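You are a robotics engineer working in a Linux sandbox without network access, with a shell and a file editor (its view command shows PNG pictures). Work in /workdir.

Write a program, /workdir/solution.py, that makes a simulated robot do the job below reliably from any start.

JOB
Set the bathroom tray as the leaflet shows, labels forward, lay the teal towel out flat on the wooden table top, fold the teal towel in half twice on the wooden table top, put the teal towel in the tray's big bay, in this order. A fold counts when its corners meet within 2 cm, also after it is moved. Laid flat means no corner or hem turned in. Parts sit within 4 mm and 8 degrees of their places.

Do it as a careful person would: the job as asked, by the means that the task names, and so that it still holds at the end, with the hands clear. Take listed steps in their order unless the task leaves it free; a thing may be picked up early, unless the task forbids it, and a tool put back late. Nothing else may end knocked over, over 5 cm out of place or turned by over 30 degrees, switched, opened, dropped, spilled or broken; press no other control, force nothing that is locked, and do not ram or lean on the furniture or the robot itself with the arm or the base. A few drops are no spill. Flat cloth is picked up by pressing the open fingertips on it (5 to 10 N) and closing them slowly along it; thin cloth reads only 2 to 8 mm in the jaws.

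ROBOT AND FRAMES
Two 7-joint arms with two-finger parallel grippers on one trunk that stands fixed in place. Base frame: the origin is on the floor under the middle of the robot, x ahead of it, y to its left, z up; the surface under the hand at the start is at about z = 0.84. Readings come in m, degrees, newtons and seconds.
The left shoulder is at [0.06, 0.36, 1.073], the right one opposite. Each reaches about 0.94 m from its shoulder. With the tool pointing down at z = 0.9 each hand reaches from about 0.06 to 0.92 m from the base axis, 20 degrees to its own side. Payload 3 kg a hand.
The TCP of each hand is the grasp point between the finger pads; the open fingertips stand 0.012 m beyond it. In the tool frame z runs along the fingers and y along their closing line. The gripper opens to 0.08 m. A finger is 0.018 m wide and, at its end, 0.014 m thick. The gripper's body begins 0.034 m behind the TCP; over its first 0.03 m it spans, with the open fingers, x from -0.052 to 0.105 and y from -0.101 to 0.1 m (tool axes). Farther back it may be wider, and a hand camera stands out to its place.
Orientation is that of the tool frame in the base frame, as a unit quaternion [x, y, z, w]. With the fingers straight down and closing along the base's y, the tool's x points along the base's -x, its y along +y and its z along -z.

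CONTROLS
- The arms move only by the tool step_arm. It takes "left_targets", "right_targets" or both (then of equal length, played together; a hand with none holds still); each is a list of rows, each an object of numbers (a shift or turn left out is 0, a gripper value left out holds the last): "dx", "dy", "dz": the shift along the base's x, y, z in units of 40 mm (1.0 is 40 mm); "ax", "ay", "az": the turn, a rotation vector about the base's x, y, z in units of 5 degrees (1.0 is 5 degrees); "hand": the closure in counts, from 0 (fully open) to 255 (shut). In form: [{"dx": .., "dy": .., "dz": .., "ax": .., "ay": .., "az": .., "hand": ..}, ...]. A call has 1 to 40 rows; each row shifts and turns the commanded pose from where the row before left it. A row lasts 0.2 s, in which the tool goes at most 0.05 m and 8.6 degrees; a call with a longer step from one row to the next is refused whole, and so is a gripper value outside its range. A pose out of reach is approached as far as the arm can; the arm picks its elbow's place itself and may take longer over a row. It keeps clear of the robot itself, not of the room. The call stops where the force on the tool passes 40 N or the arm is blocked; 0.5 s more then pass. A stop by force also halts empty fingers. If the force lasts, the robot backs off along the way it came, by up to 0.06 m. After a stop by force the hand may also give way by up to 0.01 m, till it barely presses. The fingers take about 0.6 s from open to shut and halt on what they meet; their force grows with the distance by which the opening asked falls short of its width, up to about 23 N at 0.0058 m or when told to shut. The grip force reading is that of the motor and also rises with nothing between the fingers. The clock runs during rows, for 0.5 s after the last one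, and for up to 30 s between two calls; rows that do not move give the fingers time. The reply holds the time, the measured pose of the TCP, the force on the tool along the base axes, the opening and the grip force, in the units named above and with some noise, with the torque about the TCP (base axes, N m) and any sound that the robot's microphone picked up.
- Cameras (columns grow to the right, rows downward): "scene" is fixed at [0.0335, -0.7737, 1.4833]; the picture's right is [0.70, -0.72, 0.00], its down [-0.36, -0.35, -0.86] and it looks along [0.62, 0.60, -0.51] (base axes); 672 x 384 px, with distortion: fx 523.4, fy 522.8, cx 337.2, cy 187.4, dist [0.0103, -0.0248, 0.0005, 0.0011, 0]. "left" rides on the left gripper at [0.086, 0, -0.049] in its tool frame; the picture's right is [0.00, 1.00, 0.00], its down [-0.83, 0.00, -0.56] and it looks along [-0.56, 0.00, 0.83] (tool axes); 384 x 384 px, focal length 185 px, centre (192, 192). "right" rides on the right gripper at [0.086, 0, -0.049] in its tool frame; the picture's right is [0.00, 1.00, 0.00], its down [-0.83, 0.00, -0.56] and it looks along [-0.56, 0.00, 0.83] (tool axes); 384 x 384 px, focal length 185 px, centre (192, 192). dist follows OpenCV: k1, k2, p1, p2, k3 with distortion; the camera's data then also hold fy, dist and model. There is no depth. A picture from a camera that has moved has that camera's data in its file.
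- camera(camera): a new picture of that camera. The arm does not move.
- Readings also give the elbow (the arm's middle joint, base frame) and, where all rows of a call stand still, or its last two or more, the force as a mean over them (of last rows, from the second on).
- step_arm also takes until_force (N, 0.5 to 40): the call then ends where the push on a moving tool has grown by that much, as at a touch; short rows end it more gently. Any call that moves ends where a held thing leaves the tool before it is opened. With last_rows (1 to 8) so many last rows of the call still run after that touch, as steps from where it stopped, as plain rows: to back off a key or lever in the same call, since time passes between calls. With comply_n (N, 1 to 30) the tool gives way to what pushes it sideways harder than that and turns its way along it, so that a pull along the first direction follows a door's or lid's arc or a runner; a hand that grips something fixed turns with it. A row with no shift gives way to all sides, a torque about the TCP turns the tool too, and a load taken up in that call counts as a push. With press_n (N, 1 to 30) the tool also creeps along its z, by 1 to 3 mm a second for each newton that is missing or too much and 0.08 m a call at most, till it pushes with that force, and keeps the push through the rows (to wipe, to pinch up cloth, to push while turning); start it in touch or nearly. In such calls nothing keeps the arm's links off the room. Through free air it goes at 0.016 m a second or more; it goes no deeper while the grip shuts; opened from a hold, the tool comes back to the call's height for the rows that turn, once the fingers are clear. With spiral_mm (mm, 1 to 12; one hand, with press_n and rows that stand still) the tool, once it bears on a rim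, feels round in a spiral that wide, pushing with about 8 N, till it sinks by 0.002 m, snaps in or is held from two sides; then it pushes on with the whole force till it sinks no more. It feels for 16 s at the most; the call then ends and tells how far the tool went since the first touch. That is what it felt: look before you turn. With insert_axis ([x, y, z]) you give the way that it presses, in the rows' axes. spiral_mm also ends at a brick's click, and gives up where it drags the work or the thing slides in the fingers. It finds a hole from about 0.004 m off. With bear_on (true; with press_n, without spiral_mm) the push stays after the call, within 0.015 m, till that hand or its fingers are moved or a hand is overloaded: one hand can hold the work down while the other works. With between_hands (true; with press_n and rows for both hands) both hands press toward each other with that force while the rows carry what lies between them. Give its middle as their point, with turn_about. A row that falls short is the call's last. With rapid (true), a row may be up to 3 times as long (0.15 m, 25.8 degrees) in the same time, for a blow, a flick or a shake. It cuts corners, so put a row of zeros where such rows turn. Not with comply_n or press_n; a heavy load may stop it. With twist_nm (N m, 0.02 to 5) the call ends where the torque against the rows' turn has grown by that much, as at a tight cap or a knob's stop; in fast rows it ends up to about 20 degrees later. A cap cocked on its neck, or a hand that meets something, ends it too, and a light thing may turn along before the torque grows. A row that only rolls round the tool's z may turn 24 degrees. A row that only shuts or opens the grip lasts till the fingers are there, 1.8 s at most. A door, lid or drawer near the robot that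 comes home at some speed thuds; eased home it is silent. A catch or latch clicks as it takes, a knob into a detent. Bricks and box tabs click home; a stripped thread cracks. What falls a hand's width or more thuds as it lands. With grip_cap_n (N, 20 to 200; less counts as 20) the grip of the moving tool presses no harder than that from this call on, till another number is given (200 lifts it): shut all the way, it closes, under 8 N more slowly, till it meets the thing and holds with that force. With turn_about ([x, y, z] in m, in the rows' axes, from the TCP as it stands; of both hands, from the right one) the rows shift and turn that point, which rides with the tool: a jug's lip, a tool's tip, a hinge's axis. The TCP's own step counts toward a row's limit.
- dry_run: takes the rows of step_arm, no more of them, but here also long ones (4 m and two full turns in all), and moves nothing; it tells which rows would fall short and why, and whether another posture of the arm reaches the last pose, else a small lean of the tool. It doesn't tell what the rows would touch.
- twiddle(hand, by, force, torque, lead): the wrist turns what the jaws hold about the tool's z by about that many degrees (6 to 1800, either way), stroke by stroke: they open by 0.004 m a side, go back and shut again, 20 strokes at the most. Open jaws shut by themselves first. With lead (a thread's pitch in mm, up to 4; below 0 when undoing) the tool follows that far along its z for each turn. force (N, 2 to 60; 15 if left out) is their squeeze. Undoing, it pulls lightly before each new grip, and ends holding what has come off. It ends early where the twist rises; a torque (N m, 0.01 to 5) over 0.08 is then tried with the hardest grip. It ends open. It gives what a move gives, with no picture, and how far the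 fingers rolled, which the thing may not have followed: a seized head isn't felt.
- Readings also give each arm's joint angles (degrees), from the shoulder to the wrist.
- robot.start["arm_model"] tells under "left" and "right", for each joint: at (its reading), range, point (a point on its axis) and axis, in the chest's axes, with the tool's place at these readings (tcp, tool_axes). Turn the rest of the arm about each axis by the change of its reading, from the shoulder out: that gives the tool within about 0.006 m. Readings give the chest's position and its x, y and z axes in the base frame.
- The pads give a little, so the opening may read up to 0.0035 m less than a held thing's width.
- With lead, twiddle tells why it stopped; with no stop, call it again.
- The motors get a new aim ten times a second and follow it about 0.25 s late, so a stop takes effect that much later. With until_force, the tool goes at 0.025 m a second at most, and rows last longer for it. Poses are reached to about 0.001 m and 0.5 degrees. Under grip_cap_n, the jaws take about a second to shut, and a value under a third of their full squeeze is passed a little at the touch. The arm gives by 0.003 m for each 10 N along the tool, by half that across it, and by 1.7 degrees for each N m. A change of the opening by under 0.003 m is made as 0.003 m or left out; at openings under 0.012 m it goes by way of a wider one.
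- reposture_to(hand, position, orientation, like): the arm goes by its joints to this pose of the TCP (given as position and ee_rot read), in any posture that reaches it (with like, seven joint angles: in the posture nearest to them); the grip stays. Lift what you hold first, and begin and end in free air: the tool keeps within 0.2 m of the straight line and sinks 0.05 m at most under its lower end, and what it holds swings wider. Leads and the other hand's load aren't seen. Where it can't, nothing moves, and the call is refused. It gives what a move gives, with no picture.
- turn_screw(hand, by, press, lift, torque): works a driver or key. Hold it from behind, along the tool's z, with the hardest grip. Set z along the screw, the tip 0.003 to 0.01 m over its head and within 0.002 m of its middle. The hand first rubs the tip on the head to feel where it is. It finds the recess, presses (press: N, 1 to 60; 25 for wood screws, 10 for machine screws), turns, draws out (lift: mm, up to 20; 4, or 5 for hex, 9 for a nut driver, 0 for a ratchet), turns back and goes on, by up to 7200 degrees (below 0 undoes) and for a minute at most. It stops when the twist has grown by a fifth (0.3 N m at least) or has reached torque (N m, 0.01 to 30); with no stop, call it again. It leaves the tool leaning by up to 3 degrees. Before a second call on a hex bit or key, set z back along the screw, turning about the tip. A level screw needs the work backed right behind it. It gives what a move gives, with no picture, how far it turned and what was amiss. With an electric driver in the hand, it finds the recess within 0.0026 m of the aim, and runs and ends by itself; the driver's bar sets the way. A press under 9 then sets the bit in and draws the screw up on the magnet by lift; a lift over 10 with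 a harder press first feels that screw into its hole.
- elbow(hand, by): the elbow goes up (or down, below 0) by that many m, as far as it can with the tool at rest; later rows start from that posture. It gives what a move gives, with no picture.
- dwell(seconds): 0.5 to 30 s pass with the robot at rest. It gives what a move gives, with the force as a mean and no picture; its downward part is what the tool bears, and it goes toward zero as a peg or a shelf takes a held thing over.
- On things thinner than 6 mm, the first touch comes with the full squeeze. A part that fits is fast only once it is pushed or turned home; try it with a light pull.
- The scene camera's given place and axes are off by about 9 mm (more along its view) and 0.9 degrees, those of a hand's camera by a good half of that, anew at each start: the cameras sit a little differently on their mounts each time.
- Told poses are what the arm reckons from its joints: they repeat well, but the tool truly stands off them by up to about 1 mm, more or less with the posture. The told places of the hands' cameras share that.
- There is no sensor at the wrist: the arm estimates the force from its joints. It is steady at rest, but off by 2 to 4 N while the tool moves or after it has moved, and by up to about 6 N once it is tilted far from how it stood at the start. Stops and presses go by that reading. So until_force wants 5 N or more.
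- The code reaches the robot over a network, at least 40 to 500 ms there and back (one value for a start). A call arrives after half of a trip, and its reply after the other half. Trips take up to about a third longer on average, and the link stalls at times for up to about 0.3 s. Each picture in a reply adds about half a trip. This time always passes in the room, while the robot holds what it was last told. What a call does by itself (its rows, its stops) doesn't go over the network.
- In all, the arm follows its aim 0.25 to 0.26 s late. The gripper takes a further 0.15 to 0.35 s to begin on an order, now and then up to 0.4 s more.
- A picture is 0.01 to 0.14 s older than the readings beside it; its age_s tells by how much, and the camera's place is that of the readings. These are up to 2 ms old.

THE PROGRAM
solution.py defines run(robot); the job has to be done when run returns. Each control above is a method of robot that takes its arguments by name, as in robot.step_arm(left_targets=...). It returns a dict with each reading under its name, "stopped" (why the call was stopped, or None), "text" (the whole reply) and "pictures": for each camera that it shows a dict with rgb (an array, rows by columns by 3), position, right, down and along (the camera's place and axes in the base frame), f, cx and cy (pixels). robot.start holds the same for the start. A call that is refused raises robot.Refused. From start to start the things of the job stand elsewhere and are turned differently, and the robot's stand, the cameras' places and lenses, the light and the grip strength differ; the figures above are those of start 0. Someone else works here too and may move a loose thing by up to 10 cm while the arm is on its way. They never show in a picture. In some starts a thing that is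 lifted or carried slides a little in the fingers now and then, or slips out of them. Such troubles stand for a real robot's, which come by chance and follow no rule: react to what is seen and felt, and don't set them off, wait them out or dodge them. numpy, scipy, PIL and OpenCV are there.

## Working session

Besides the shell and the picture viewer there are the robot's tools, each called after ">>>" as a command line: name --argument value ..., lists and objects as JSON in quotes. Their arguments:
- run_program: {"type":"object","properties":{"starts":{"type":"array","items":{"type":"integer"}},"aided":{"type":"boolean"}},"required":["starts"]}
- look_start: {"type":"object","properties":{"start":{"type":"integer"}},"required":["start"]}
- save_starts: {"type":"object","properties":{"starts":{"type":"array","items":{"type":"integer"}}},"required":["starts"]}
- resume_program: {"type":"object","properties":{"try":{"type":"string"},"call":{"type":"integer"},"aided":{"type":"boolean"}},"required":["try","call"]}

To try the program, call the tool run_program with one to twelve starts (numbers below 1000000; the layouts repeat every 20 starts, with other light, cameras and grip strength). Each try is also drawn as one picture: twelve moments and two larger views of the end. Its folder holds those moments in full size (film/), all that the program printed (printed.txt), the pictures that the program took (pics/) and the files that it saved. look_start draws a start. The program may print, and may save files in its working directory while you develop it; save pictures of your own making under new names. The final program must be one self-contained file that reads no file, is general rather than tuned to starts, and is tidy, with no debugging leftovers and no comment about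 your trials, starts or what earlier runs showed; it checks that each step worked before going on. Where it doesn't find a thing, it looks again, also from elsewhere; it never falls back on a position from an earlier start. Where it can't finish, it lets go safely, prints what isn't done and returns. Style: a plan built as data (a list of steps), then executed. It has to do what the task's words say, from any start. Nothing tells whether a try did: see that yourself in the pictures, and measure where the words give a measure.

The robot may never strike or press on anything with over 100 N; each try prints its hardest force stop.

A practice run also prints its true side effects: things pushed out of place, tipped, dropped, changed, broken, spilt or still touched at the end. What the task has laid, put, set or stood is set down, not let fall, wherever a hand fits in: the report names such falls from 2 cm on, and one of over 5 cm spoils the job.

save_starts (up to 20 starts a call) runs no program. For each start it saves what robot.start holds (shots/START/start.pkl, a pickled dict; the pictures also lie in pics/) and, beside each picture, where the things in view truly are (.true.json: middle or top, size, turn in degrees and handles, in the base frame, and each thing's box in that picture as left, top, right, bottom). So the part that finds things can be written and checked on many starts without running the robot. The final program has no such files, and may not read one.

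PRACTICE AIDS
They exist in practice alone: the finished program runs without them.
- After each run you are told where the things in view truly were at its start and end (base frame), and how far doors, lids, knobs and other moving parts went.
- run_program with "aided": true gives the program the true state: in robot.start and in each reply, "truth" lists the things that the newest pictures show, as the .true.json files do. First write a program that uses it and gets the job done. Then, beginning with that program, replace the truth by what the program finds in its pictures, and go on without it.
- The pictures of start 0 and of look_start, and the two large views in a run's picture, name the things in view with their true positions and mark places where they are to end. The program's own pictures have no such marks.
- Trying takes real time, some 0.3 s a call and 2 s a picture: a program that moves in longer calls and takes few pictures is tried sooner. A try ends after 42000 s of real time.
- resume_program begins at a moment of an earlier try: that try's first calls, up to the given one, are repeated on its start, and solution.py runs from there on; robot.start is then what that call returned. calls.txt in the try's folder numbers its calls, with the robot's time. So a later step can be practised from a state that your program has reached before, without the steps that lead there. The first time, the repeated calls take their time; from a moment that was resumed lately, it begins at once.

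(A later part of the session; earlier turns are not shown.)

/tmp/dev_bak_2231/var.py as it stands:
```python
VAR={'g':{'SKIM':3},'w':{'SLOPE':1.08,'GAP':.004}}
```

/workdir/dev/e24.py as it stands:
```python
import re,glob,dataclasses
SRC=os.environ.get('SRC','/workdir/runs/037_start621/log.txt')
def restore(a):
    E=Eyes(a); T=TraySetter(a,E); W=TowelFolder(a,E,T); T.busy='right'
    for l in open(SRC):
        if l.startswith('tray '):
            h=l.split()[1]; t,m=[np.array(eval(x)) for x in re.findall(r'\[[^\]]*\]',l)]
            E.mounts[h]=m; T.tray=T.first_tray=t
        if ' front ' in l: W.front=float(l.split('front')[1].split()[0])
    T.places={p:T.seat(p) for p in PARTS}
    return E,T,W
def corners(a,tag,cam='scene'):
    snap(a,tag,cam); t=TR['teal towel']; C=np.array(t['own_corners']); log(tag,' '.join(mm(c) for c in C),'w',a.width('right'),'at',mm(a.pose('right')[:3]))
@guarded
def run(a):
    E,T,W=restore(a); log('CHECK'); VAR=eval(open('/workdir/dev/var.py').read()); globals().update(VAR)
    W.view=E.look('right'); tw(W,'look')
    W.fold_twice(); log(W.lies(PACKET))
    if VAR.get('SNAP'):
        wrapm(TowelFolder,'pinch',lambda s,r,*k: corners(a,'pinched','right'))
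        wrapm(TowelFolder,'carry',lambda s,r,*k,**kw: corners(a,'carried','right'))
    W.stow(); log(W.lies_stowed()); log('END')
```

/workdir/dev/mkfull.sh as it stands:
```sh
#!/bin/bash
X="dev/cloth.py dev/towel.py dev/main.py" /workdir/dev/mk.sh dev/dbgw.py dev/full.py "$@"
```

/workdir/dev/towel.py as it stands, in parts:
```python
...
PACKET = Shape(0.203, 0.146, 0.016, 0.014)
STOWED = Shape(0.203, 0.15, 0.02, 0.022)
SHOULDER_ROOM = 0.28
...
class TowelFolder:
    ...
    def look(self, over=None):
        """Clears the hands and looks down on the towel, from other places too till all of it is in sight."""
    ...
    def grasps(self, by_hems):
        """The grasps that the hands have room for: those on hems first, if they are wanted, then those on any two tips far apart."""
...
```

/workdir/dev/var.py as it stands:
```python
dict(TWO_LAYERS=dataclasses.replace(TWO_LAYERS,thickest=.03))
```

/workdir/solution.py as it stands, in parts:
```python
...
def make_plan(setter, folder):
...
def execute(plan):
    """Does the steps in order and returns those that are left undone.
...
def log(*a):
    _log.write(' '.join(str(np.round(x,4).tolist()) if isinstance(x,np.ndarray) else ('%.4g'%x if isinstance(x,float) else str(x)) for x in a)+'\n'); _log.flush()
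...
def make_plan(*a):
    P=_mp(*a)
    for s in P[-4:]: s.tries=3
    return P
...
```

View /workdir/v/a.png

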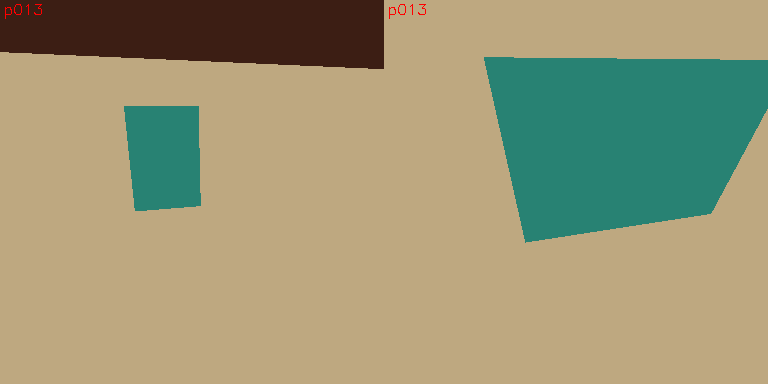

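```bash
cd /workdir; sed -i 's/STOWED = Shape(0.203, 0.15, 0.02, 0.022)/STOWED = Shape(0.2, 0.147, 0.02, 0.022)/' dev/towel.py
cat > dev/e28.py <<'E'
exec(open('/workdir/dev/e24.py').read().split('@guarded')[0])
@guarded
def run(a):
    E,T,W=restore(a); log('CHECK'); VAR=eval(open('/workdir/dev/var.py').read()); globals().update(VAR)
    W.view=E.look('right')
    log([s.name for s in execute(make_plan(T,W)[-4:-1])])
    if time.time()-_t0<2400: log([s.name for s in execute(make_plan(T,W)[-4:-3])])
E
echo "dict()" > dev/var.py; dev/mkfull.sh dev/e28.py; sed -i 's/>5400/>4200/' solution.py; cat dev/ts.sh
```

```text
2178 solution.py
#!/bin/bash
# ts.sh run start: terse towel log
W=150 /workdir/dev/tl.sh $1 $2 1 300 | grep -vE "carry t|TRANSFER|took|inhand|landed|RAISE|  pinch \[|^CHECK$|>> done|^ +at " | sed -E 's/ +quad .* sides/ sides/; s/ True *$//; s/ pinch t[0-9]+//; s/p[0-9]+ corner (l|r)[a-z]+/\1/; s/flaw //; s/ +/ /g; s/>> setback: [^:]*:/!!/' | tr '\n' '|' | sed -E 's/\|([A-Z_]{3,})\|/\n\1/g'; echo
```

>>> resume_program --try "037_start621" --call 287 --aided true

```text
start 621: the program ran to its end; ended at 616 s after 49 calls; force stops 2, the hardest at 58 N; side effects: teal towel is still touched; picture: runs/046_start621/film.png
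truly, at the start (base frame, m): shampoo refill middle [0.514, -0.16, 0.888], turned 31.0 degrees; shower gel refill middle [0.523, 0.019, 0.894], turned 11.0 degrees; body lotion refill middle [0.541, -0.073, 0.894], turned 133.0 degrees; tooth mug middle [0.456, 0.024, 0.887], turned 69.0 degrees; china soap dish middle [0.455, -0.082, 0.856], turned -10.0 degrees; lemon soap middle [0.367, -0.005, 0.856], turned -102.0 degrees; mug cover middle [0.365, -0.09, 0.854], turned -90.0 degrees; teal towel middle [0.461, -0.387, 0.86], its own corners [[0.541, -0.298, 0.843], [0.467, -0.372, 0.843], [0.289, -0.352, 0.843], [0.469, -0.549, 0.843]], 35% lying open; wooden table top top [0.695, -0.4, 0.84], turned -90.0 degrees; tray's big bay top [0.455, -0.036, 0.846], turned -90.0 degrees; wooden bathroom tray middle [0.455, 0.01, 0.855], turned -90.0 degrees; stud press lever middle [0.806, -0.04, 1.162], turned to -0.0 degrees (shut 0.0, open 38.0); press stud middle [0.73, -0.025, 0.842], turned 90.0 degrees; press stud middle [0.73, -0.06, 0.842], turned 90.0 degrees; press stud middle [0.73, -0.095, 0.842], turned 90.0 degrees; press stud middle [0.73, -0.13, 0.842], turned 90.0 degrees
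truly, at the end (base frame, m): teal towel middle [0.477, -0.235, 1.121], its own corners [[0.455, -0.253, 0.913], [0.444, -0.191, 0.914], [0.516, -0.302, 1.184], [0.516, -0.282, 1.183]], 13% lying open; wooden table top top [0.695, -0.4, 0.84], turned -90.0 degrees; tray's big bay top [0.455, -0.036, 0.846], turned -90.0 degrees; stud press lever middle [0.806, -0.04, 1.162], turned to -0.0 degrees (shut 0.0, open 38.0)
truly, parts that move: stud press lever turns from 0 (shut) to 38 (open) degrees: -0 at the start, -0 to -0 on the way, -0 at the end; stud press ram slides from 0 (shut) to 46 (open) mm: -0 at the start, -0 to -0 on the way, -0 at the end; bag sealer arm turns from 0 (shut) to 24 (open) degrees: -0 at the start, -0 to -0 on the way, -0 at the end
```

```bash
cd /workdir; grep -vE "RAISE|straighten|carry t| tip " runs/046_start621/log.txt | cut -c1-170
```

```text
CHECK
TAKE top (594 -169) (597 -594)
  pinch [561, -198, 855, -90, 0, 0] [574, -549, 855, 90, 0, 0]
   NOTE ['stopped in row 11 (left hand): the held thing left the tool; the commanded pose is now the measured one'] w 0.0076 0.0099
  held 0.0056 0.004 pinch t535
HANG_AND_LAY
  stretch True 0.3604
 p4 look t553 (591 -588 843) (298 -571 848) (323 -159 844) (615 -181 846) 1
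    quad (321 -159) (295 -576) (590 -591) (613 -182) sides (417 295 410 293) bow 7 area 1216 True front 0.272 side -0.139
>> done: lay the towel flat
FOLD_ONCE
  pinch [332, -208, 855, -94, 0, 0] [313, -523, 855, 86, 0, 0]
  held 0.0059 0.0059 pinch t562
 p7 look t572 (596 -589 843) (595 -600 850) (617 -199 847) (614 -181 845) 0.51
    quad (474 -169) (449 -590) (592 -602) (614 -188) sides (422 143 415 141) bow 5 area 593 True front 0.272 side -0.139
>> done: fold the towel once
FOLD_TWICE
  p8 hem (564 -181) shift -4
  pinch [564, -196, 859, -3, 0, -6]
  held 0.0076 pinch t579
 p9 look t588 (597 -589 843) (596 -600 847) (600 -592 855) (603 -587 863) 0.26
    quad (453 -395) (454 -596) (602 -600) (600 -387) sides (201 148 212 147) bow 6 area 301 True front 0.272 side -0.139
>> done: fold the towel again
[]
TAKE short (450 -392) (450 -600)
  pinch [466, -411, 861, -88, 6, -29] [462, -567, 857, 90, 0, 18]
  held 0.0079 0.0053 pinch t602
DRAG_OPEN
   NOTE ['stopped in row 14 (left hand): the held thing left the tool; the commanded pose is now the measured one'] w 0 0.005
>> setback: lay the towel flat: stopped in row 14 (left hand): the held thing left the tool; the commanded pose is now the measured one
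   at [527, -208, 1273, -77, 5, -17] [580, -436, 1277, 103, -4, 14] 0 0.005
LET_GO
   NOTE ['left hand out of reach, approached as far as the arm can: row 2 (row 2: the arm is stretched; short by 0.041 m and 0.0 degrees)'] w 0.0498 0.005
TRAIL
   NOTE ['right hand out of reach, approached as far as the arm can: row 10 (row 10: the arm would meet the other arm; short by 0.028 m and 1.0 degrees)', 'stopped in row
>> setback: lay the towel flat: stopped in row 10 (left hand): the force on the tool passed its limit at 51 N (the readings are from after the stop) (hand on the other ar
   at [525, -206, 1318, -80, 5, -18] [482, -264, 1292, 101, -2, 7] 0.0498 0.005
LET_GO
   NOTE ['left hand out of reach, approached as far as the arm can: row 1 (row 1: the arm is stretched; short by 0.037 m and 0.0 degrees)'] w 0.0498 0.005
TRAIL
   NOTE ['right hand out of reach, approached as far as the arm can: row 3 (row 3: the arm would meet the other arm; short by 0.019 m and 1.0 degrees)', 'stopped in row 4
>> setback: lay the towel flat: stopped in row 4 (left hand): the force on the tool passed its limit at 58 N (the readings are from after the stop) (hand on the other arm
['lay the towel flat']
```

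```bash
cd /workdir; wc -l dev/*.py | tail -60; cat dev/mkfull.sh
```

```text
    13 dev/e1.py
    25 dev/e10.py
    32 dev/e11.py
    27 dev/e12.py
    14 dev/e13.py
    36 dev/e14.py
     8 dev/e15.py
    20 dev/e16.py
     4 dev/e17.py
     8 dev/e18.py
    35 dev/e19.py
    22 dev/e2.py
    13 dev/e20.py
    24 dev/e21.py
    18 dev/e22.py
    30 dev/e23.py
    22 dev/e24.py
    14 dev/e25.py
    19 dev/e26.py
    19 dev/e27.py
     7 dev/e28.py
    10 dev/e3.py
    16 dev/e4.py
     8 dev/e5.py
    22 dev/e6.py
    66 dev/e7.py
    20 dev/e8.py
    13 dev/e9.py
   383 dev/find.py
    21 dev/fit_held.py
    25 dev/full.py
   104 dev/lib0.py
    63 dev/main.py
    34 dev/mock.py
     4 dev/mocktray.py
     8 dev/pv.py
    13 dev/rect.py
   106 dev/room.py
   149 dev/see.py
    11 dev/show.py
    19 dev/st.py
    37 dev/t_askew.py
    18 dev/t_cornerA.py
    11 dev/t_heap.py
    19 dev/t_held.py
    24 dev/t_label.py
    19 dev/t_label2.py
    23 dev/t_like.py
    28 dev/t_loc.py
    15 dev/t_ov.py
    18 dev/t_plan.py
    27 dev/t_surv.py
    44 dev/t_tip.py
   453 dev/towel.py
   544 dev/tray.py
    16 dev/tv.py
    88 dev/tw0.py
     1 dev/var.py
    22 dev/vt.py
  3366 total
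#!/bin/bash
X="dev/cloth.py dev/towel.py dev/main.py" /workdir/dev/mk.sh dev/dbgw.py dev/full.py "$@"
```

```bash
cd /workdir; cat dev/core.py
```

```text
import itertools
import math
from dataclasses import dataclass
from functools import partial
from typing import Callable

import cv2
import numpy as np
from scipy import ndimage, optimize
from scipy.sparse import csgraph
from scipy.spatial.transform import Rotation

HANDS = ("left", "right")
SHOULDER = {"left": np.array([0.06, 0.36, 1.073]), "right": np.array([0.06, -0.36, 1.073])}
SIDE = {"left": 1.0, "right": -1.0}
TOOL_DOWN = np.diag([-1.0, 1.0, -1.0])
TABLE = 0.84
FINGERTIP = 0.012
WRIST_REACH = 0.705
ELBOW_UP = [-26.0, -45.0, 0.0, 142.0, 0.0, 83.0, -36.0]
ELBOW_OUT = [25.0, -57.0, -35.0, 141.0, -27.0, 92.0, -6.0]


class Setback(Exception):
    """A step did not work out; it may be tried again."""


def other_than(hand):
    return HANDS[hand == "left"]


def unit(v):
    v = np.asarray(v, float)
    return v / max(np.linalg.norm(v), 1e-12)


def heading(v):
    return math.degrees(math.atan2(v[1], v[0]))


def towards(degrees):
    return np.array([math.cos(math.radians(degrees)), math.sin(math.radians(degrees))])


def left_of(v):
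    return np.array([-v[1], v[0]])


def wrap(angle, period=360.0):
    return (angle + period / 2) % period - period / 2


def turned(v, degrees):
    """The plane vector or vectors v, turned about the origin."""
    c, s = towards(degrees)
    return np.asarray(v, float) @ np.array([[c, s], [-s, c]])


def pose(xy, z, yaw, lean=(0.0, 0.0)):
    """A tool pose: the TCP, the way its camera faces, and the way and degrees its fingers lean."""
    return np.array([xy[0], xy[1], z, yaw, lean[0], lean[1]], float)


def shifted(p, dx=0.0, dy=0.0, dz=0.0):
    return p + np.array([dx, dy, dz, 0, 0, 0])


def leaning(lean):
    """The turn that swings the lower end of an upright thing this way, by so many degrees."""
    return Rotation.from_rotvec([lean[1], -lean[0], 0.0], degrees=True).as_matrix()


def tool_axes(p):
    return leaning(p[4:]) @ Rotation.from_euler("z", p[3], degrees=True).as_matrix() @ TOOL_DOWN


def pose_of(place, axes, about):
    """The pose of a tool with these axes, with its yaw within half a turn of the given one."""
    lean = unit(axes[:2, 2]) * math.degrees(math.acos(np.clip(-axes[2, 2], -1, 1)))
    return pose(place, place[2], about + wrap(heading(leaning(-lean) @ -axes[:, 0]) - about), lean)


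def bearing(hand, xy):
    return heading(np.asarray(xy[:2]) - SHOULDER[hand][:2])


def wrist_angles(hand, p):
    """About what the last two joints read at this pose with the elbow up: the wrist's bend, and its turn (-209 to 119)."""
    axes = tool_axes(p)
    along, centre = axes[:, 2], p[:3] - 0.207 * axes[:, 2] - SHOULDER[hand]
    forearm, outward = np.r_[unit(centre[:2]), 0.0], np.zeros(3)
    for _ in range(5):
        outward = unit(outward + unit(forearm - forearm @ along * along))
        wrist = centre - 0.088 * outward
        span = np.linalg.norm(wrist)
        slope = math.asin(wrist[2] / span) - math.acos(min((span ** 2 + 0.0476) / (0.7856 * span), 1.0)) - 0.2116
        forearm = np.r_[unit(wrist[:2]) * math.cos(slope), math.sin(slope)]
    upright = SIDE[hand] * (p[3] - bearing(hand, p))
    turn = SIDE[hand] * heading(-outward @ axes)
    return math.degrees(math.acos(forearm @ along)), upright + wrap(turn - upright)


def easy_yaw(hand, xy, yaw, period=360.0):
    """The equivalent of the yaw that is nearest to the middle of the wrist's range."""
    middle = bearing(hand, xy) - 45.0 * SIDE[hand]
    return middle + wrap(yaw - middle, period)


def wrist_distance(hand, p):
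    along = tool_axes(p)[:, 2]
    v = p[:3] - 0.207 * along - SHOULDER[hand]
    axial = v @ along
    return math.hypot(math.sqrt(max(v @ v - axial * axial, 0.0)) - 0.088, axial)


def in_reach(hand, p):
    """The pose, leaning away from the shoulder as far as is needed to reach it."""
    p = p.copy()
    for _ in range(70):
        if wrist_distance(hand, p) <= WRIST_REACH:
            break
        p[4:] += towards(bearing(hand, p))
    return p


def counts(opening):
    return float(np.clip(255.0 * (1.0 - opening / 0.08), 0.0, 255.0))


class Arms:
    """Moves the two arms along straight lines between poses and keeps the newest readings."""

    def __init__(self, robot):
        self.robot = robot
        self.now = robot.start

    def call(self, control, **arguments):
        try:
            reply = getattr(self.robot, control)(**arguments)
        except self.robot.Refused as refusal:
            raise Setback(f"{control} was refused: {refusal}") from refusal
        if "left_position" in reply:
            self.now = reply
        return reply

    def axes(self, hand):
        return Rotation.from_quat(self.now[hand + "_ee_rot"]).as_matrix()

    def pose(self, hand):
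        place = self.now[hand + "_position"]
        return pose_of(place, self.axes(hand), bearing(hand, place) + SIDE[hand] * self.now[hand + "_joint angles"][6])

    def width(self, hand):
        return self.now[hand + "_width"]

    def push(self, hand):
        return self.now[hand + "_ft_force"][2]

    def move(self, paths, step=0.045, turn=8.0, opening=None, rest=0, **options):
        """Takes each hand through its list of poses; the hands pass their poses together."""
        paths = {h: [self.pose(h)] + list(np.atleast_2d(path)) for h, path in paths.items()}
        rows = {h: [] for h in paths}
        for leg in range(1, len(next(iter(paths.values())))):
            spans = [path[leg] - path[leg - 1] for path in paths.values()]
            need = max(max(np.linalg.norm(s[:3]) / step, np.linalg.norm(s[3:]) / turn) for s in spans)
            for hand, path in paths.items():
                stops = np.linspace(path[leg - 1], path[leg], max(1, math.ceil(need - 1e-6)) + 1)
                rows[hand] += [self.row(a, b) for a, b in zip(stops, stops[1:])]
        for hand_rows in rows.values():
            hand_rows += [{} for _ in range(rest)]
            if opening is not None:
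                hand_rows[0]["hand"] = counts(opening)
        if step > 0.05 or turn > 8.3:
            options["rapid"] = True
        return self.play(rows, **options)

    def travel(self, paths, **options):
        """A brisk move through free air."""
        return self.move(paths, step=0.08, turn=20.0, **options)

    @staticmethod
    def row(a, b):
        turn = Rotation.from_matrix(tool_axes(b) @ tool_axes(a).T).as_rotvec(degrees=True)
        values = np.r_[(b[:3] - a[:3]) / 0.04, turn / 5.0]
        return {key: float(v) for key, v in zip(("dx", "dy", "dz", "ax", "ay", "az"), values)}

    def play(self, rows, **options):
        for first in range(0, len(next(iter(rows.values()))), 40):
            reply = self.call("step_arm", **{h + "_targets": r[first:first + 40] for h, r in rows.items()}, **options)
            if reply["stopped"]:
                if "left the tool" in reply["stopped"] or "until_force" not in options:
                    raise Setback(reply["stopped"])
                break
        return reply

    def touch(self, paths, force, step=0.004):
        """Moves slowly till the push on the hand has grown by the force; tells whether it did."""
        return bool(self.move(paths, step=step, until_force=force)["stopped"])

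    def straighten(self, hand, posture):
        """With the hand in free air, brings its arm near to this posture where the elbow has wandered."""
        if abs(self.now[hand + "_joint angles"][0] - posture[0]) > 25.0:
            self.call("reposture_to", hand=hand, position=list(self.now[hand + "_position"]),
                      orientation=list(self.now[hand + "_ee_rot"]), like=posture)

    def grip(self, hands, openings, **options):
        """Takes the fingers through these openings with the arms at rest."""
        return self.play({h: [{"hand": counts(o)} for o in np.atleast_1d(openings)] for h in hands}, **options)

    def miss(self, hand, goal):
        """How far the hand stands from the pose: in m and in degrees."""
        turn = Rotation.from_matrix(tool_axes(goal) @ self.axes(hand).T).magnitude()
        return np.linalg.norm(self.pose(hand)[:3] - goal[:3]), math.degrees(turn)

    def check(self, hand, goal):
        distance, angle = self.miss(hand, goal)
        if distance > 0.008 or angle > 4.0:
            raise Setback(f"the {hand} hand fell short of its goal")
```

```bash
cd /workdir; cat dev/towel.py | head -520
```

```text
# The towel when it lies flat, folded once, folded twice and in the bay.
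FLAT = Shape(TOWEL_LENGTH, TOWEL_WIDTH, 0.004, 0.022)
STRIP = Shape(0.415, 0.143, 0.011, 0.013)
PACKET = Shape(0.203, 0.146, 0.016, 0.014)
STOWED = Shape(0.2, 0.147, 0.02, 0.022)
SHOULDER_ROOM = 0.28
# The inner layer gains on the outer one in the second fold, so the first fold leaves it this much short.
LAYER_LEAD = 0.01
# The ways of the hands: how far along, and how high over the table.
DRAG_ARC = ((0.04, 0.395), (0.13, 0.375), (0.20, 0.335), (0.28, 0.27), (0.33, 0.21))
LAY_ARC = ((0.01, 0.285), (0.055, 0.262), (0.125, 0.225), (0.195, 0.165), (0.25, 0.09), (0.28, 0.027))
# The same, by shares of the whole way.
FIRST_FOLD_ARC = ((0.1, 0.06), (0.45, 0.135), (0.6, 0.13), (0.9, 0.06), (1.0, 0.03))
SECOND_FOLD_ARC = ((0.08, 0.06), (0.42, 0.17), (0.6, 0.165), (0.9, 0.08), (1.0, 0.045))
# The ways with the folded towel: how far toward its fold, and how high.
LIFT_ARC = ((0.01, 0.06), (0.03, 0.1), (0.1, 0.18), (0.13, 0.26))
STOW_ARC = ((0.22, 0.25), (0.22, 0.18), (0.15, 0.16), (0.1, 0.11), (0.06, 0.055), (0.04, 0.034), (0.0, 0.032))
# It is drawn this far past the bay's middle, and swings this far in behind the hand.
STOW_LEAD, STOW_SWING = 0.012, 0.01


@dataclass(frozen=True)
class Bite:
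    """How the fingers take so many layers of the towel at a hem."""
    depth: float  # of the inner finger from the hem
    gap: float  # of the outer finger from the hem
    step: float  # how much higher the inner finger stands
    skim: int  # for how many eighths of its stroke the outer finger stays down on the table
    press: float
    thinnest: float  # the least opening at which they hold all the layers


ONE_LAYER = Bite(0.038, 0.012, 0.0, 0, 8.0, 0.0022)
TWO_LAYERS = Bite(0.047, 0.007, 0.007, 4, 11.0, 0.0068)
FOUR_LAYERS = Bite(0.07, 0.004, 0.0178, 3, 18.0, 0.0115)


@dataclass
class Pinch:
    """Where the open fingers are pressed on the cloth, which may lie higher by the doubt. A ploughing pinch keeps its inner finger still."""
    pose: np.ndarray
    opening: float
    plough: np.ndarray = None
    bite: Bite = ONE_LAYER
    doubt: float = 0.0

    def rows(self):
        """The rows in which the fingers come to bear and shut, with the lower one skimming the table till it has reached the cloth."""
        steps = 4 if self.plough is None else 8
        stroke, slope, rows = self.opening / steps, abs(tool_axes(self.pose)[2, 1]), [{}] * (1 + round(self.doubt / 0.003))
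        for k in range(1, steps + 1):
            shift = np.array([0.0, 0.0, -slope / 2]) if self.plough is None else self.plough / 2 - (0.0, 0.0, slope * (k <= self.bite.skim))
            rows.append(Arms.row(self.pose, shifted(self.pose, *(shift * stroke))) | {"hand": counts(self.opening - k * stroke)})
        return [*rows, {}, {}]


@dataclass
class Grasp:
    """How both hands take the towel: their pinches and the tips that these go by."""
    pinches: dict
    tips: dict
    twist: float = 0.0  # of the left hand against the line between the tips
    short: bool = False  # whether that line is a short hem


def on_table(p, opening):
    """The pose at which the open fingertips stand about this place, the lower one just over the table."""
    across, closing, along = tool_axes(p).T
    depth = FINGERTIP * abs(along[2]) + 0.009 * abs(across[2]) + (opening / 2 + 0.01) * abs(closing[2])
    return shifted(p, *(-FINGERTIP * along[:2]), TABLE + 0.0032 + depth - p[2])


def corner_pinch(hand, corner, sense, yaw, lean=0.0):
    """A pinch across the hem that runs ahead of the corner (sense 1) or behind it (-1), at about this yaw."""
    along = corner.ahead if sense > 0 else corner.behind
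    narrow = np.clip(corner.ahead @ corner.behind, 0.0, 0.5)
    xy = corner.xy + (0.026 + 0.02 * narrow) * along + 0.013 * sense * left_of(along)
    p = pose(xy, TABLE + 0.02, yaw + wrap(heading(along) - yaw, 180.0), lean * along)
    for _ in range(12):
        if np.linalg.norm((backed(in_reach(hand, p), 0.207)[:3] - SHOULDER[other_than(hand)])[:2]) < SHOULDER_ROOM:
            p[4:] -= along * np.sign(along[0])
    return Pinch(on_table(in_reach(hand, p), 0.047), 0.047)


def top_pinch(hand, xy, yaw):
    """A pinch with both fingers on the cloth, which takes only its top layer."""
    return Pinch(on_table(in_reach(hand, pose(xy, TABLE + 0.02, yaw)), 0.04), 0.04, doubt=0.02)


def hem_pinch(hand, hem, inward, yaw, bite):
    """A pinch with one finger on the table outside the hem and the other on top of the layers."""
    opening = bite.depth + bite.gap
    tilt = math.degrees(math.asin(bite.step / (opening + 0.014)))
    p = on_table(in_reach(hand, pose(hem + inward * (bite.depth - bite.gap) / 2, TABLE + 0.02, yaw, inward * tilt)), opening)
    closing = tool_axes(p)[:, 1]
    return Pinch(p, opening, closing * np.sign(closing[:2] @ inward), bite)


def hem_grasp(left, right, sense, short):
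    """The grasp on the corners of a hem. The left hand pinches across the long hem, which it holds to the end, if it can do so upright."""
    direction, twist = heading(right.xy - left.xy), 90.0 * short
    pinches = {"left": corner_pinch("left", left, -sense if short else sense, direction + twist),
               "right": corner_pinch("right", right, -sense, direction + 180.0, 18.0 * short)}
    if short and abs(tool_axes(pinches["left"].pose)[2, 1]) > 0.1:
        pinches["left"], twist = corner_pinch("left", left, sense, direction, 18.0), 0.0
    return Grasp(pinches, {"left": left.xy, "right": right.xy}, twist, short)


def top_grasp(cloth, left, right):
    """The grasp on the top layer just inside any two tips."""
    direction = heading(right.xy - left.xy)
    return Grasp({"left": top_pinch("left", cloth.spot_near(left.xy), direction),
                  "right": top_pinch("right", cloth.spot_near(right.xy), direction + 180.0)}, {"left": left.xy, "right": right.xy})


def arc(hand, start, end, shape):
    """Poses from one to the other at the heights of the shape."""
    return [in_reach(hand, pose(p, TABLE + z, p[3], p[4:])) for p, z in ((start + (end - start) * t, z) for t, z in shape)]


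class TowelFolder:
    """Lays the towel out beside the tray, with its long side across the robot, folds it and puts it in the bay."""

    def __init__(self, arms, eyes, setter):
        self.arms, self.eyes, self.setter = arms, eyes, setter
        self.front = None
        self.view = None
        self.twists = {}
        self.misses = self.tows = 0

    # Seeing

    @property
    def side(self):
        """The y of the tray's side that faces the towel."""
        return placed(solid((TRAY_OUTLINE, 0.0)), self.setter.tray)[:, 1].min()

    def cloth(self, shape=FLAT):
        """The towel in the newest view from above, taken to be as high as this shape."""
        x = self.setter.tray[0]
        return Cloth(self.view, Chart((x - 0.3, self.side - 0.75), (x + 0.28, self.side + 0.22), 0.0015), TABLE + shape.height)

    def look(self, over=None):
        """Clears the hands and looks down on the towel, from other places too till all of it is in sight."""
        x, self.view = self.setter.tray[0], None
        over = np.array([x + 0.06, self.side - 0.24]) if over is None else over
        for _ in range(3):
            self.rise()
            at = (min(over[0] + 0.044, x + 0.17), over[1])
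            self.arms.travel({"left": REST["left"], "right": in_reach("right", pose(at, 1.16, 0.0, LOOK_DOWN))}, opening=0.08, rest=1)
            self.view = self.eyes.look("right")
            cloth = self.cloth()
            if cloth.is_whole:
                break
            over = np.array([cloth.outline[:, 0].max() - 0.07, cloth.middle[1]])
        if self.front is None:
            self.front = cloth.table_front()

    def close_look(self, hand, xy, radius):
        return Cloth(self.eyes.look(hand), Chart(xy - radius - 0.06, xy + radius + 0.06, 0.001), TABLE + FLAT.height)

    def is_over_table(self, xy):
        return self.front + 0.008 < xy[0] < self.front + 0.35 and xy[1] < self.side - 0.015

    def tips(self, shape):
        """The towel's corners: near left, near right, far right and far left."""
        return np.array([corner.xy for corner in self.cloth(shape).quad()])

    def lies(self, shape):
        return self.view is not None and self.cloth(shape).has_shape(shape) and all(map(self.is_over_table, self.tips(shape)))

    def lies_flat(self):
        """Whether the towel lies flat, and where the hands can get at its corners to fold it."""
        if not self.lies(FLAT):
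            return False
        near_left, near_right, _, far_left = self.tips(FLAT)
        return np.linalg.norm(far_left - SHOULDER["left"][:2]) < 0.94 and abs(heading(near_right - near_left) + 90.0) < 20.0

    def lies_stowed(self):
        if self.view is None:
            return False
        bay, cloth = placed(solid((BAY_OUTLINE, 0.0)), self.setter.tray)[:, :2], self.cloth(STOWED)
        return cloth.has_shape(STOWED) and min(depth_inside(bay, xy) for xy in cloth.outline) > -0.009

    def has_room(self, hand, pinch):
        """Whether the hand can get to this pinch without meeting the table, the tray or the leaflet behind the towel."""
        p, table = pinch.pose, block((self.front + 0.5, self.side, TABLE - 0.1, 0.0), (1.0, 2.0, 0.1))
        leaflet = block((self.front + 0.53, self.side - 0.385, TABLE, 0.0), (0.2, 0.44, 0.11))
        return (p[0] > self.front + 0.015 and np.linalg.norm(p[4:]) < 36.0 and reachable(hand, p) and pose_clearance(p, HAND_BODY, [table]) > 0.003
                and pose_clearance(p, hand_points(pinch.opening), [leaflet, *self.setter.blocks()]) > 0.002)

    # Handling

    def rise(self):
        low = {hand: self.arms.pose(hand) for hand in HANDS if self.arms.pose(hand)[2] < 0.99}
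        if low:
            self.arms.move({hand: shifted(p, dz=1.02 - p[2]) for hand, p in low.items()})

    def hover(self, pinches):
        """Brings the open hands over their pinches."""
        ways = {hand: [in_reach(hand, shifted(pinch.pose, dz=z)) for z in (0.17, 0.06)] for hand, pinch in pinches.items()}
        self.arms.travel(ways, opening=next(iter(pinches.values())).opening, rest=1)
        for hand, way in ways.items():
            self.arms.check(hand, way[-1])

    def aim(self, pinches, tips):
        """Hovers, and shifts each pinch by as much as its corner turns out to lie elsewhere."""
        self.hover(pinches)
        for hand, tip in tips.items():
            pinches[hand].pose[:2] += self.close_look(hand, tip, 0.015).tip_offset(tip)

    def take_end(self, tip, hem, inward, bite):
        """The right hand pinches all layers of the folded towel near this tip, with one finger just outside the outermost."""
        pinch = hem_pinch("right", hem, inward, wrap(heading(inward) + 90.0, 180.0), bite)
        self.hover({"right": pinch})
        cloth = self.close_look("right", hem, 0.04)
        cloth.tip_offset(tip)
        shift = inward * cloth.hem_offset(hem, inward)
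        pinch.pose[:2] += shift
        self.pinch({"right": pinch})
        return hem + shift

    def pinch(self, pinches):
        """Presses the fingertips on the cloth and closes them slowly."""
        bite = next(iter(pinches.values())).bite
        starts = {hand: backed(pinch.pose, pinch.doubt) for hand, pinch in pinches.items()}
        self.arms.move({hand: [shifted(start, dz=0.025), start] for hand, start in starts.items()}, step=0.025)
        try:
            self.arms.play({hand: pinch.rows() for hand, pinch in pinches.items()}, press_n=bite.press)
        except Setback:
            # A pleat that slips between the closing fingers ends the call early.
            self.arms.grip(pinches, (0.0, 0.0))
        self.check_held(pinches, bite.thinnest)

    def check_held(self, hands, thinnest):
        for hand in hands:
            if not thinnest <= self.arms.width(hand) <= 0.03:
                raise Setback(f"the {hand} hand does not hold the towel as it should")

    def carry(self, ways, bite=ONE_LAYER, step=0.03):
        """Moves the hands with the towel, which thins a little in the fingers as it hangs."""
        for _ in range(3):
            self.arms.move(ways, step=step)
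            self.check_held(ways, 0.8 * bite.thinnest)
            misses = np.max([[self.arms.miss(hand, p)[0] for p in way] for hand, way in ways.items()], 0)
            if misses[-1] <= 0.015:
                return
            for hand in ways:
                self.arms.call("elbow", hand=hand, by=0.1)
            ways = {hand: way[np.argmin(misses):] for hand, way in ways.items()}
        raise Setback("the hands fell short with the towel")

    def span(self, xy, z, direction, length, inward=0.0, back=0.0):
        """The poses in which the hands hold a hem that runs from the left one, at xy, in this direction."""
        along = towards(direction)
        return tuple(in_reach(hand, pose(xy + along * length * (hand == "right"), z, direction + self.twists[hand],
                                         SIDE[hand] * inward * along - (back, 0.0))) for hand in HANDS)

    def carry_hem(self, spans, step=0.03):
        self.carry(dict(zip(HANDS, zip(*spans))), step=step)

    def hem_in_hand(self):
        """The direction and the distance from the left hand to the right one."""
        reach = (self.arms.pose("right") - self.arms.pose("left"))[:2]
        return heading(reach), np.linalg.norm(reach)

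    # Laying flat

    def grasps(self, by_hems):
        """The grasps that the hands have room for: those on hems first, if they are wanted, then those on any two tips far apart."""
        cloth = self.cloth()
        is_open = cloth.area > 0.7 * TOWEL_LENGTH * TOWEL_WIDTH
        pairs = [(flaw, *order) for flaw, first, second in cloth.tip_pairs() for order in ((first, second, 1), (second, first, -1))
                 if self.is_over_table(first.xy) and self.is_over_table(second.xy)]
        hems, others = [], []
        for flaw, left, right, sense in pairs:
            direction, chord = heading(right.xy - left.xy), np.linalg.norm(right.xy - left.xy)
            short = chord < TOWEL_WIDTH + 0.025
            if by_hems and flaw < 4.6 and chord > 0.17 and -140.0 < direction < 10.0 and (short or is_open):
                hems.append(hem_grasp(left, right, sense, short))
            if chord > 0.29 and abs(direction + 90.0) < 45.0:
                others.append((flaw / 2 - min(chord, TOWEL_LENGTH) / 0.02, len(others), top_grasp(cloth, left, right)))
        return (grasp for grasp in (*hems, *(other[-1] for other in sorted(others))) if all(map(self.has_room, HANDS, grasp.pinches.values())))

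    def take(self, grasp):
        for hand in HANDS:
            self.arms.straighten(hand, ELBOW_OUT)
        self.twists = {"left": grasp.twist, "right": 180.0}
        self.aim(grasp.pinches, grasp.tips)
        self.pinch(grasp.pinches)

    def take_corner(self, expected):
        """The right hand looks for a corner near this place and pinches it, while the left one keeps its hold."""
        for radius in (0.09, 0.11, 0.13):
            try:
                self.arms.travel({"right": pose(expected - (0.0, 0.09), 1.05, 45.0)}, opening=0.08, rest=1)
                for corner in self.close_look("right", expected, radius).corners():
                    pinch = corner_pinch("right", corner, 1, 0.0)
                    if np.linalg.norm(corner.xy - expected) < radius and self.has_room("right", pinch):
                        self.aim({"right": pinch}, {"right": corner.xy})
                        return self.pinch({"right": pinch})
            except Setback:
                self.arms.grip(["right"], 0.05)
                self.arms.move({"right": shifted(self.arms.pose("right"), dz=0.06)})
        raise Setback("the towel's far corner could not be taken")

    def drag_open(self):
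        """With a short hem in the hands: draws the towel out toward the robot and gives the right hand its far left corner."""
        gathered = 0.022 * (self.twists["left"] != 0.0)
        y = self.side - 0.07 - gathered
        far = min(self.front + 0.36, SHOULDER["left"][0] + math.sqrt(0.88 ** 2 - (y - SHOULDER["left"][1]) ** 2))
        length = TOWEL_WIDTH - 0.057 - gathered / 3

        def at(back, z, direction=-88.0):
            return self.span(np.array([far - back, y]), TABLE + z, direction, length, 15.0)

        direction, held = self.hem_in_hand()
        lifted = self.span(self.arms.pose("left")[:2] + 0.03 * left_of(towards(direction)), 1.0, direction, held, 18.0)
        self.carry_hem([lifted, at(0.12, 0.44, -75.0), at(0.03, 0.44, -85.0)], step=0.04)
        self.carry_hem([at(0.0, 0.43)], step=0.008)
        backs, heights = np.transpose(DRAG_ARC)
        last = far - max(self.front + 0.03, 0.315)
        brush = [at(back, np.interp(back, backs, heights)) for back in (*backs[backs < last - 0.01], last)]
        self.carry_hem([*brush, at(last, 0.05)])
        self.arms.grip(["right"], 0.05)
        self.arms.move({"left": pose((max(far - 0.41, 0.2), y + 0.02), TABLE + 0.025, self.arms.pose("left")[3], (0.0, -15.0)),
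                        "right": shifted(self.arms.pose("right"), 0.02, -0.02, 0.06)})
        self.take_corner(np.array([far - 0.09, y + 0.03 + gathered]))
        self.twists = {"left": self.twists["left"] - 90.0, "right": 0.0}

    def hang_and_lay(self):
        """With a long hem in the hands: hangs the towel over the table's front, draws the hem taut and lays it away."""
        left, right = self.arms.pose("left"), self.arms.pose("right")
        direction, held = self.hem_in_hand()
        hang = np.array([self.front + 0.008, self.side - 0.056])
        back = float(np.clip((0.335 - hang[0]) * 350, 0.0, 22.0))
        if direction > -45.0:
            yaw, ahead = self.twists["right"], shifted(left, max(0.28 - left[0], 0.0), 0.0, 0.02)
            lift = [(left, pose(right[:2] - (0.0, 0.03), 0.98, yaw - 10.0)), (ahead, pose(ahead[:2] + min(held, 0.28) * towards(-45.0), 1.05, yaw - 45.0))]
        else:
            lift = [self.span(np.array([max(left[0] - 0.03, 0.35), left[1]]), 1.0, max(direction, -90.0), min(held, 0.33))]
        turning = self.span(np.array([max(hang[0], 0.36), hang[1]]), 1.18, -70.0, min(held, 0.29))
        self.carry_hem([*lift, turning, self.span(hang, 1.18, -90.0, min(held, 0.30), back=back)], step=0.045)
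        self.arms.touch({"right": self.span(hang, 1.18, -90.0, 0.38, back=back)[1]}, 7, step=0.01)
        length = self.hem_in_hand()[1] - 0.008
        self.carry_hem([self.span(hang + (x, 0.0), TABLE + z, -90.0, length, back=back * max(1.0 - x / 0.15, 0.0)) for x, z in LAY_ARC])
        self.arms.grip(HANDS, 0.05)

    def tow(self):
        """Where no two tips can be taken: draws the towel along the table by one, so that it falls open another way."""
        cloth = self.cloth()
        tips = sorted((corner.xy for corner in cloth.corners()), key=lambda xy: xy[1] - xy[0] / 2)
        spots = [cloth.spot_near((np.clip(x, self.front + 0.04, self.front + 0.32), y)) for x, y in (*tips, cloth.middle)]
        pinches = [pinch for xy in spots if self.has_room("right", pinch := top_pinch("right", xy, 90.0))]
        if not pinches:
            raise Setback("the towel lies where it cannot be taken")
        pinch, self.tows = {"right": pinches[self.tows % len(pinches)]}, self.tows + 1
        self.hover(pinch)
        self.pinch(pinch)
        self.trail("right")

    def trail(self, hand):
        """Lifts the tip that the hand holds, trails the towel across the table from it and lets go."""
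        here = self.arms.pose(hand)
        ends = [(0.16, 0.03), (0.14, 0.46)] if hand == "right" else [(0.3, 0.22), (0.05, 0.05)]
        start, end = (pose((self.front + x, self.side - y), 0.0, here[3]) for x, y in ends)
        way = arc(hand, start, end, ((0.0, 0.44), (0.35, 0.36), (0.75, 0.2), (1.0, 0.03)))
        self.arms.move({hand: [shifted(here, max(0.3 - here[0], 0.0), 0.0, 0.03), *way]}, step=0.03)
        self.arms.grip([hand], 0.05)

    def lay_flat(self):
        """Lifts the towel and lays it out till it is flat; after misses in a row it is taken in other ways."""
        for _ in range(6):
            if self.view is None:
                self.look()
            if self.lies_flat():
                self.tows = 0
                return
            grasp = next(self.grasps(by_hems=self.misses % 4 < 2), None) if self.misses % 4 < 3 else None
            self.misses += 1
            if grasp:
                self.take(grasp)
                if grasp.short:
                    self.drag_open()
                self.hang_and_lay()
            else:
                self.tow()
            self.misses = 0
            self.look()

    # Folding

    def fold_once(self):
        """Both hands take the near corners over to the far ones."""
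        near_left, near_right, far_right, far_left = self.tips(FLAT)
        along, far_along = unit(near_right - near_left), unit(far_right - far_left)
        tips = {"left": near_left, "right": near_right}
        pinches = {hand: hem_pinch(hand, tip + SIDE[hand] * 0.05 * along, left_of(along), heading(along) + 180.0 * (hand == "right"), ONE_LAYER)
                   for hand, tip in tips.items()}
        self.aim(pinches, tips)
        self.pinch(pinches)
        middle = (far_left + far_right) / 2 + LAYER_LEAD * far_along - 0.036 * left_of(far_along)
        length, ways = self.hem_in_hand()[1], {}
        for hand in HANDS:
            start = self.arms.pose(hand)
            end = middle - SIDE[hand] * (far_along * length / 2 + LAYER_LEAD / 2 * left_of(far_along))
            ways[hand] = arc(hand, start, pose(end, 0.0, start[3]), FIRST_FOLD_ARC)
        self.carry(ways)
        self.arms.grip(HANDS, 0.05)
        self.look(middle)

    def fold_twice(self):
        """The right hand takes the strip's left end over to its right end."""
        near_left, _, far_right, far_left = self.tips(STRIP)
        along = unit(far_right - far_left)
        self.take_end(far_left, far_left + 0.05 * unit(near_left - far_left), along, TWO_LAYERS)
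        start = self.arms.pose("right")
        end = pose(far_right - 0.047 * (along + left_of(along)), 0.0, start[3])
        self.carry({"right": arc("right", start, end, SECOND_FOLD_ARC)}, TWO_LAYERS)
        self.arms.grip(["right"], 0.06)
        self.look(end[:2] - 0.04 * along)

    def stow(self):
        """Lifts the folded towel by its open end and draws it over the tray's rim into the bay, which pulls all its layers taut."""
        near_left, near_right, far_right, far_left = tips = self.tips(PACKET)
        inward, across = unit(near_left + far_left - near_right - far_right), unit(near_right - far_right)
        hems, cloth = [far_right + distance * across for distance in (0.052, 0.06, 0.07)], self.cloth(PACKET)
        hem = next((xy for xy in hems if cloth.is_bare(xy - 0.022 * inward, 0.012)), hems[-1])
        hem = self.take_end(far_right, hem, inward, FOUR_LAYERS)
        start, bay = self.arms.pose("right"), self.setter.on_tray((*BAY_OUTLINE.mean(0), TRAY_FLOOR, 180.0))
        turn = wrap(bay[3] - heading(inward))
        end = bay[:2] + turned(hem + (FOUR_LAYERS.depth - STOW_LEAD) * inward + STOW_SWING * across - tips.mean(0), turn)
        lift = [pose(start[:2] + back * inward, TABLE + z, start[3]) for back, z in LIFT_ARC]
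        lay = [pose(end + back * towards(bay[3]), bay[2] + z, start[3] + turn) for back, z in STOW_ARC]
        self.carry({"right": lift[:1]}, FOUR_LAYERS)
        self.carry({"right": lift[1:] + lay[:1]}, FOUR_LAYERS)
        self.carry({"right": lay[1:]}, FOUR_LAYERS, step=0.015)
        self.arms.grip(["right"], 0.07)
        self.look(bay[:2])

    def let_go(self):
        """After a setback: sets down on the table what the hands still hold of the towel, and looks at it."""
        holding = [hand for hand in HANDS if 0.0015 < self.arms.width(hand) < 0.025]
        if any(self.arms.pose(hand)[2] > TABLE + 0.07 or self.arms.pose(hand)[0] < self.front for hand in holding):
            hand, other = holding[-1], other_than(holding[-1])
            self.arms.grip([other], 0.05)
            here = self.arms.pose(other)
            self.arms.move({other: [shifted(here, max(0.3 - here[0], 0.0), 0.0, 0.08), REST[other]]})
            self.trail(hand)
        self.arms.grip(HANDS, 0.06)
        self.look()
```

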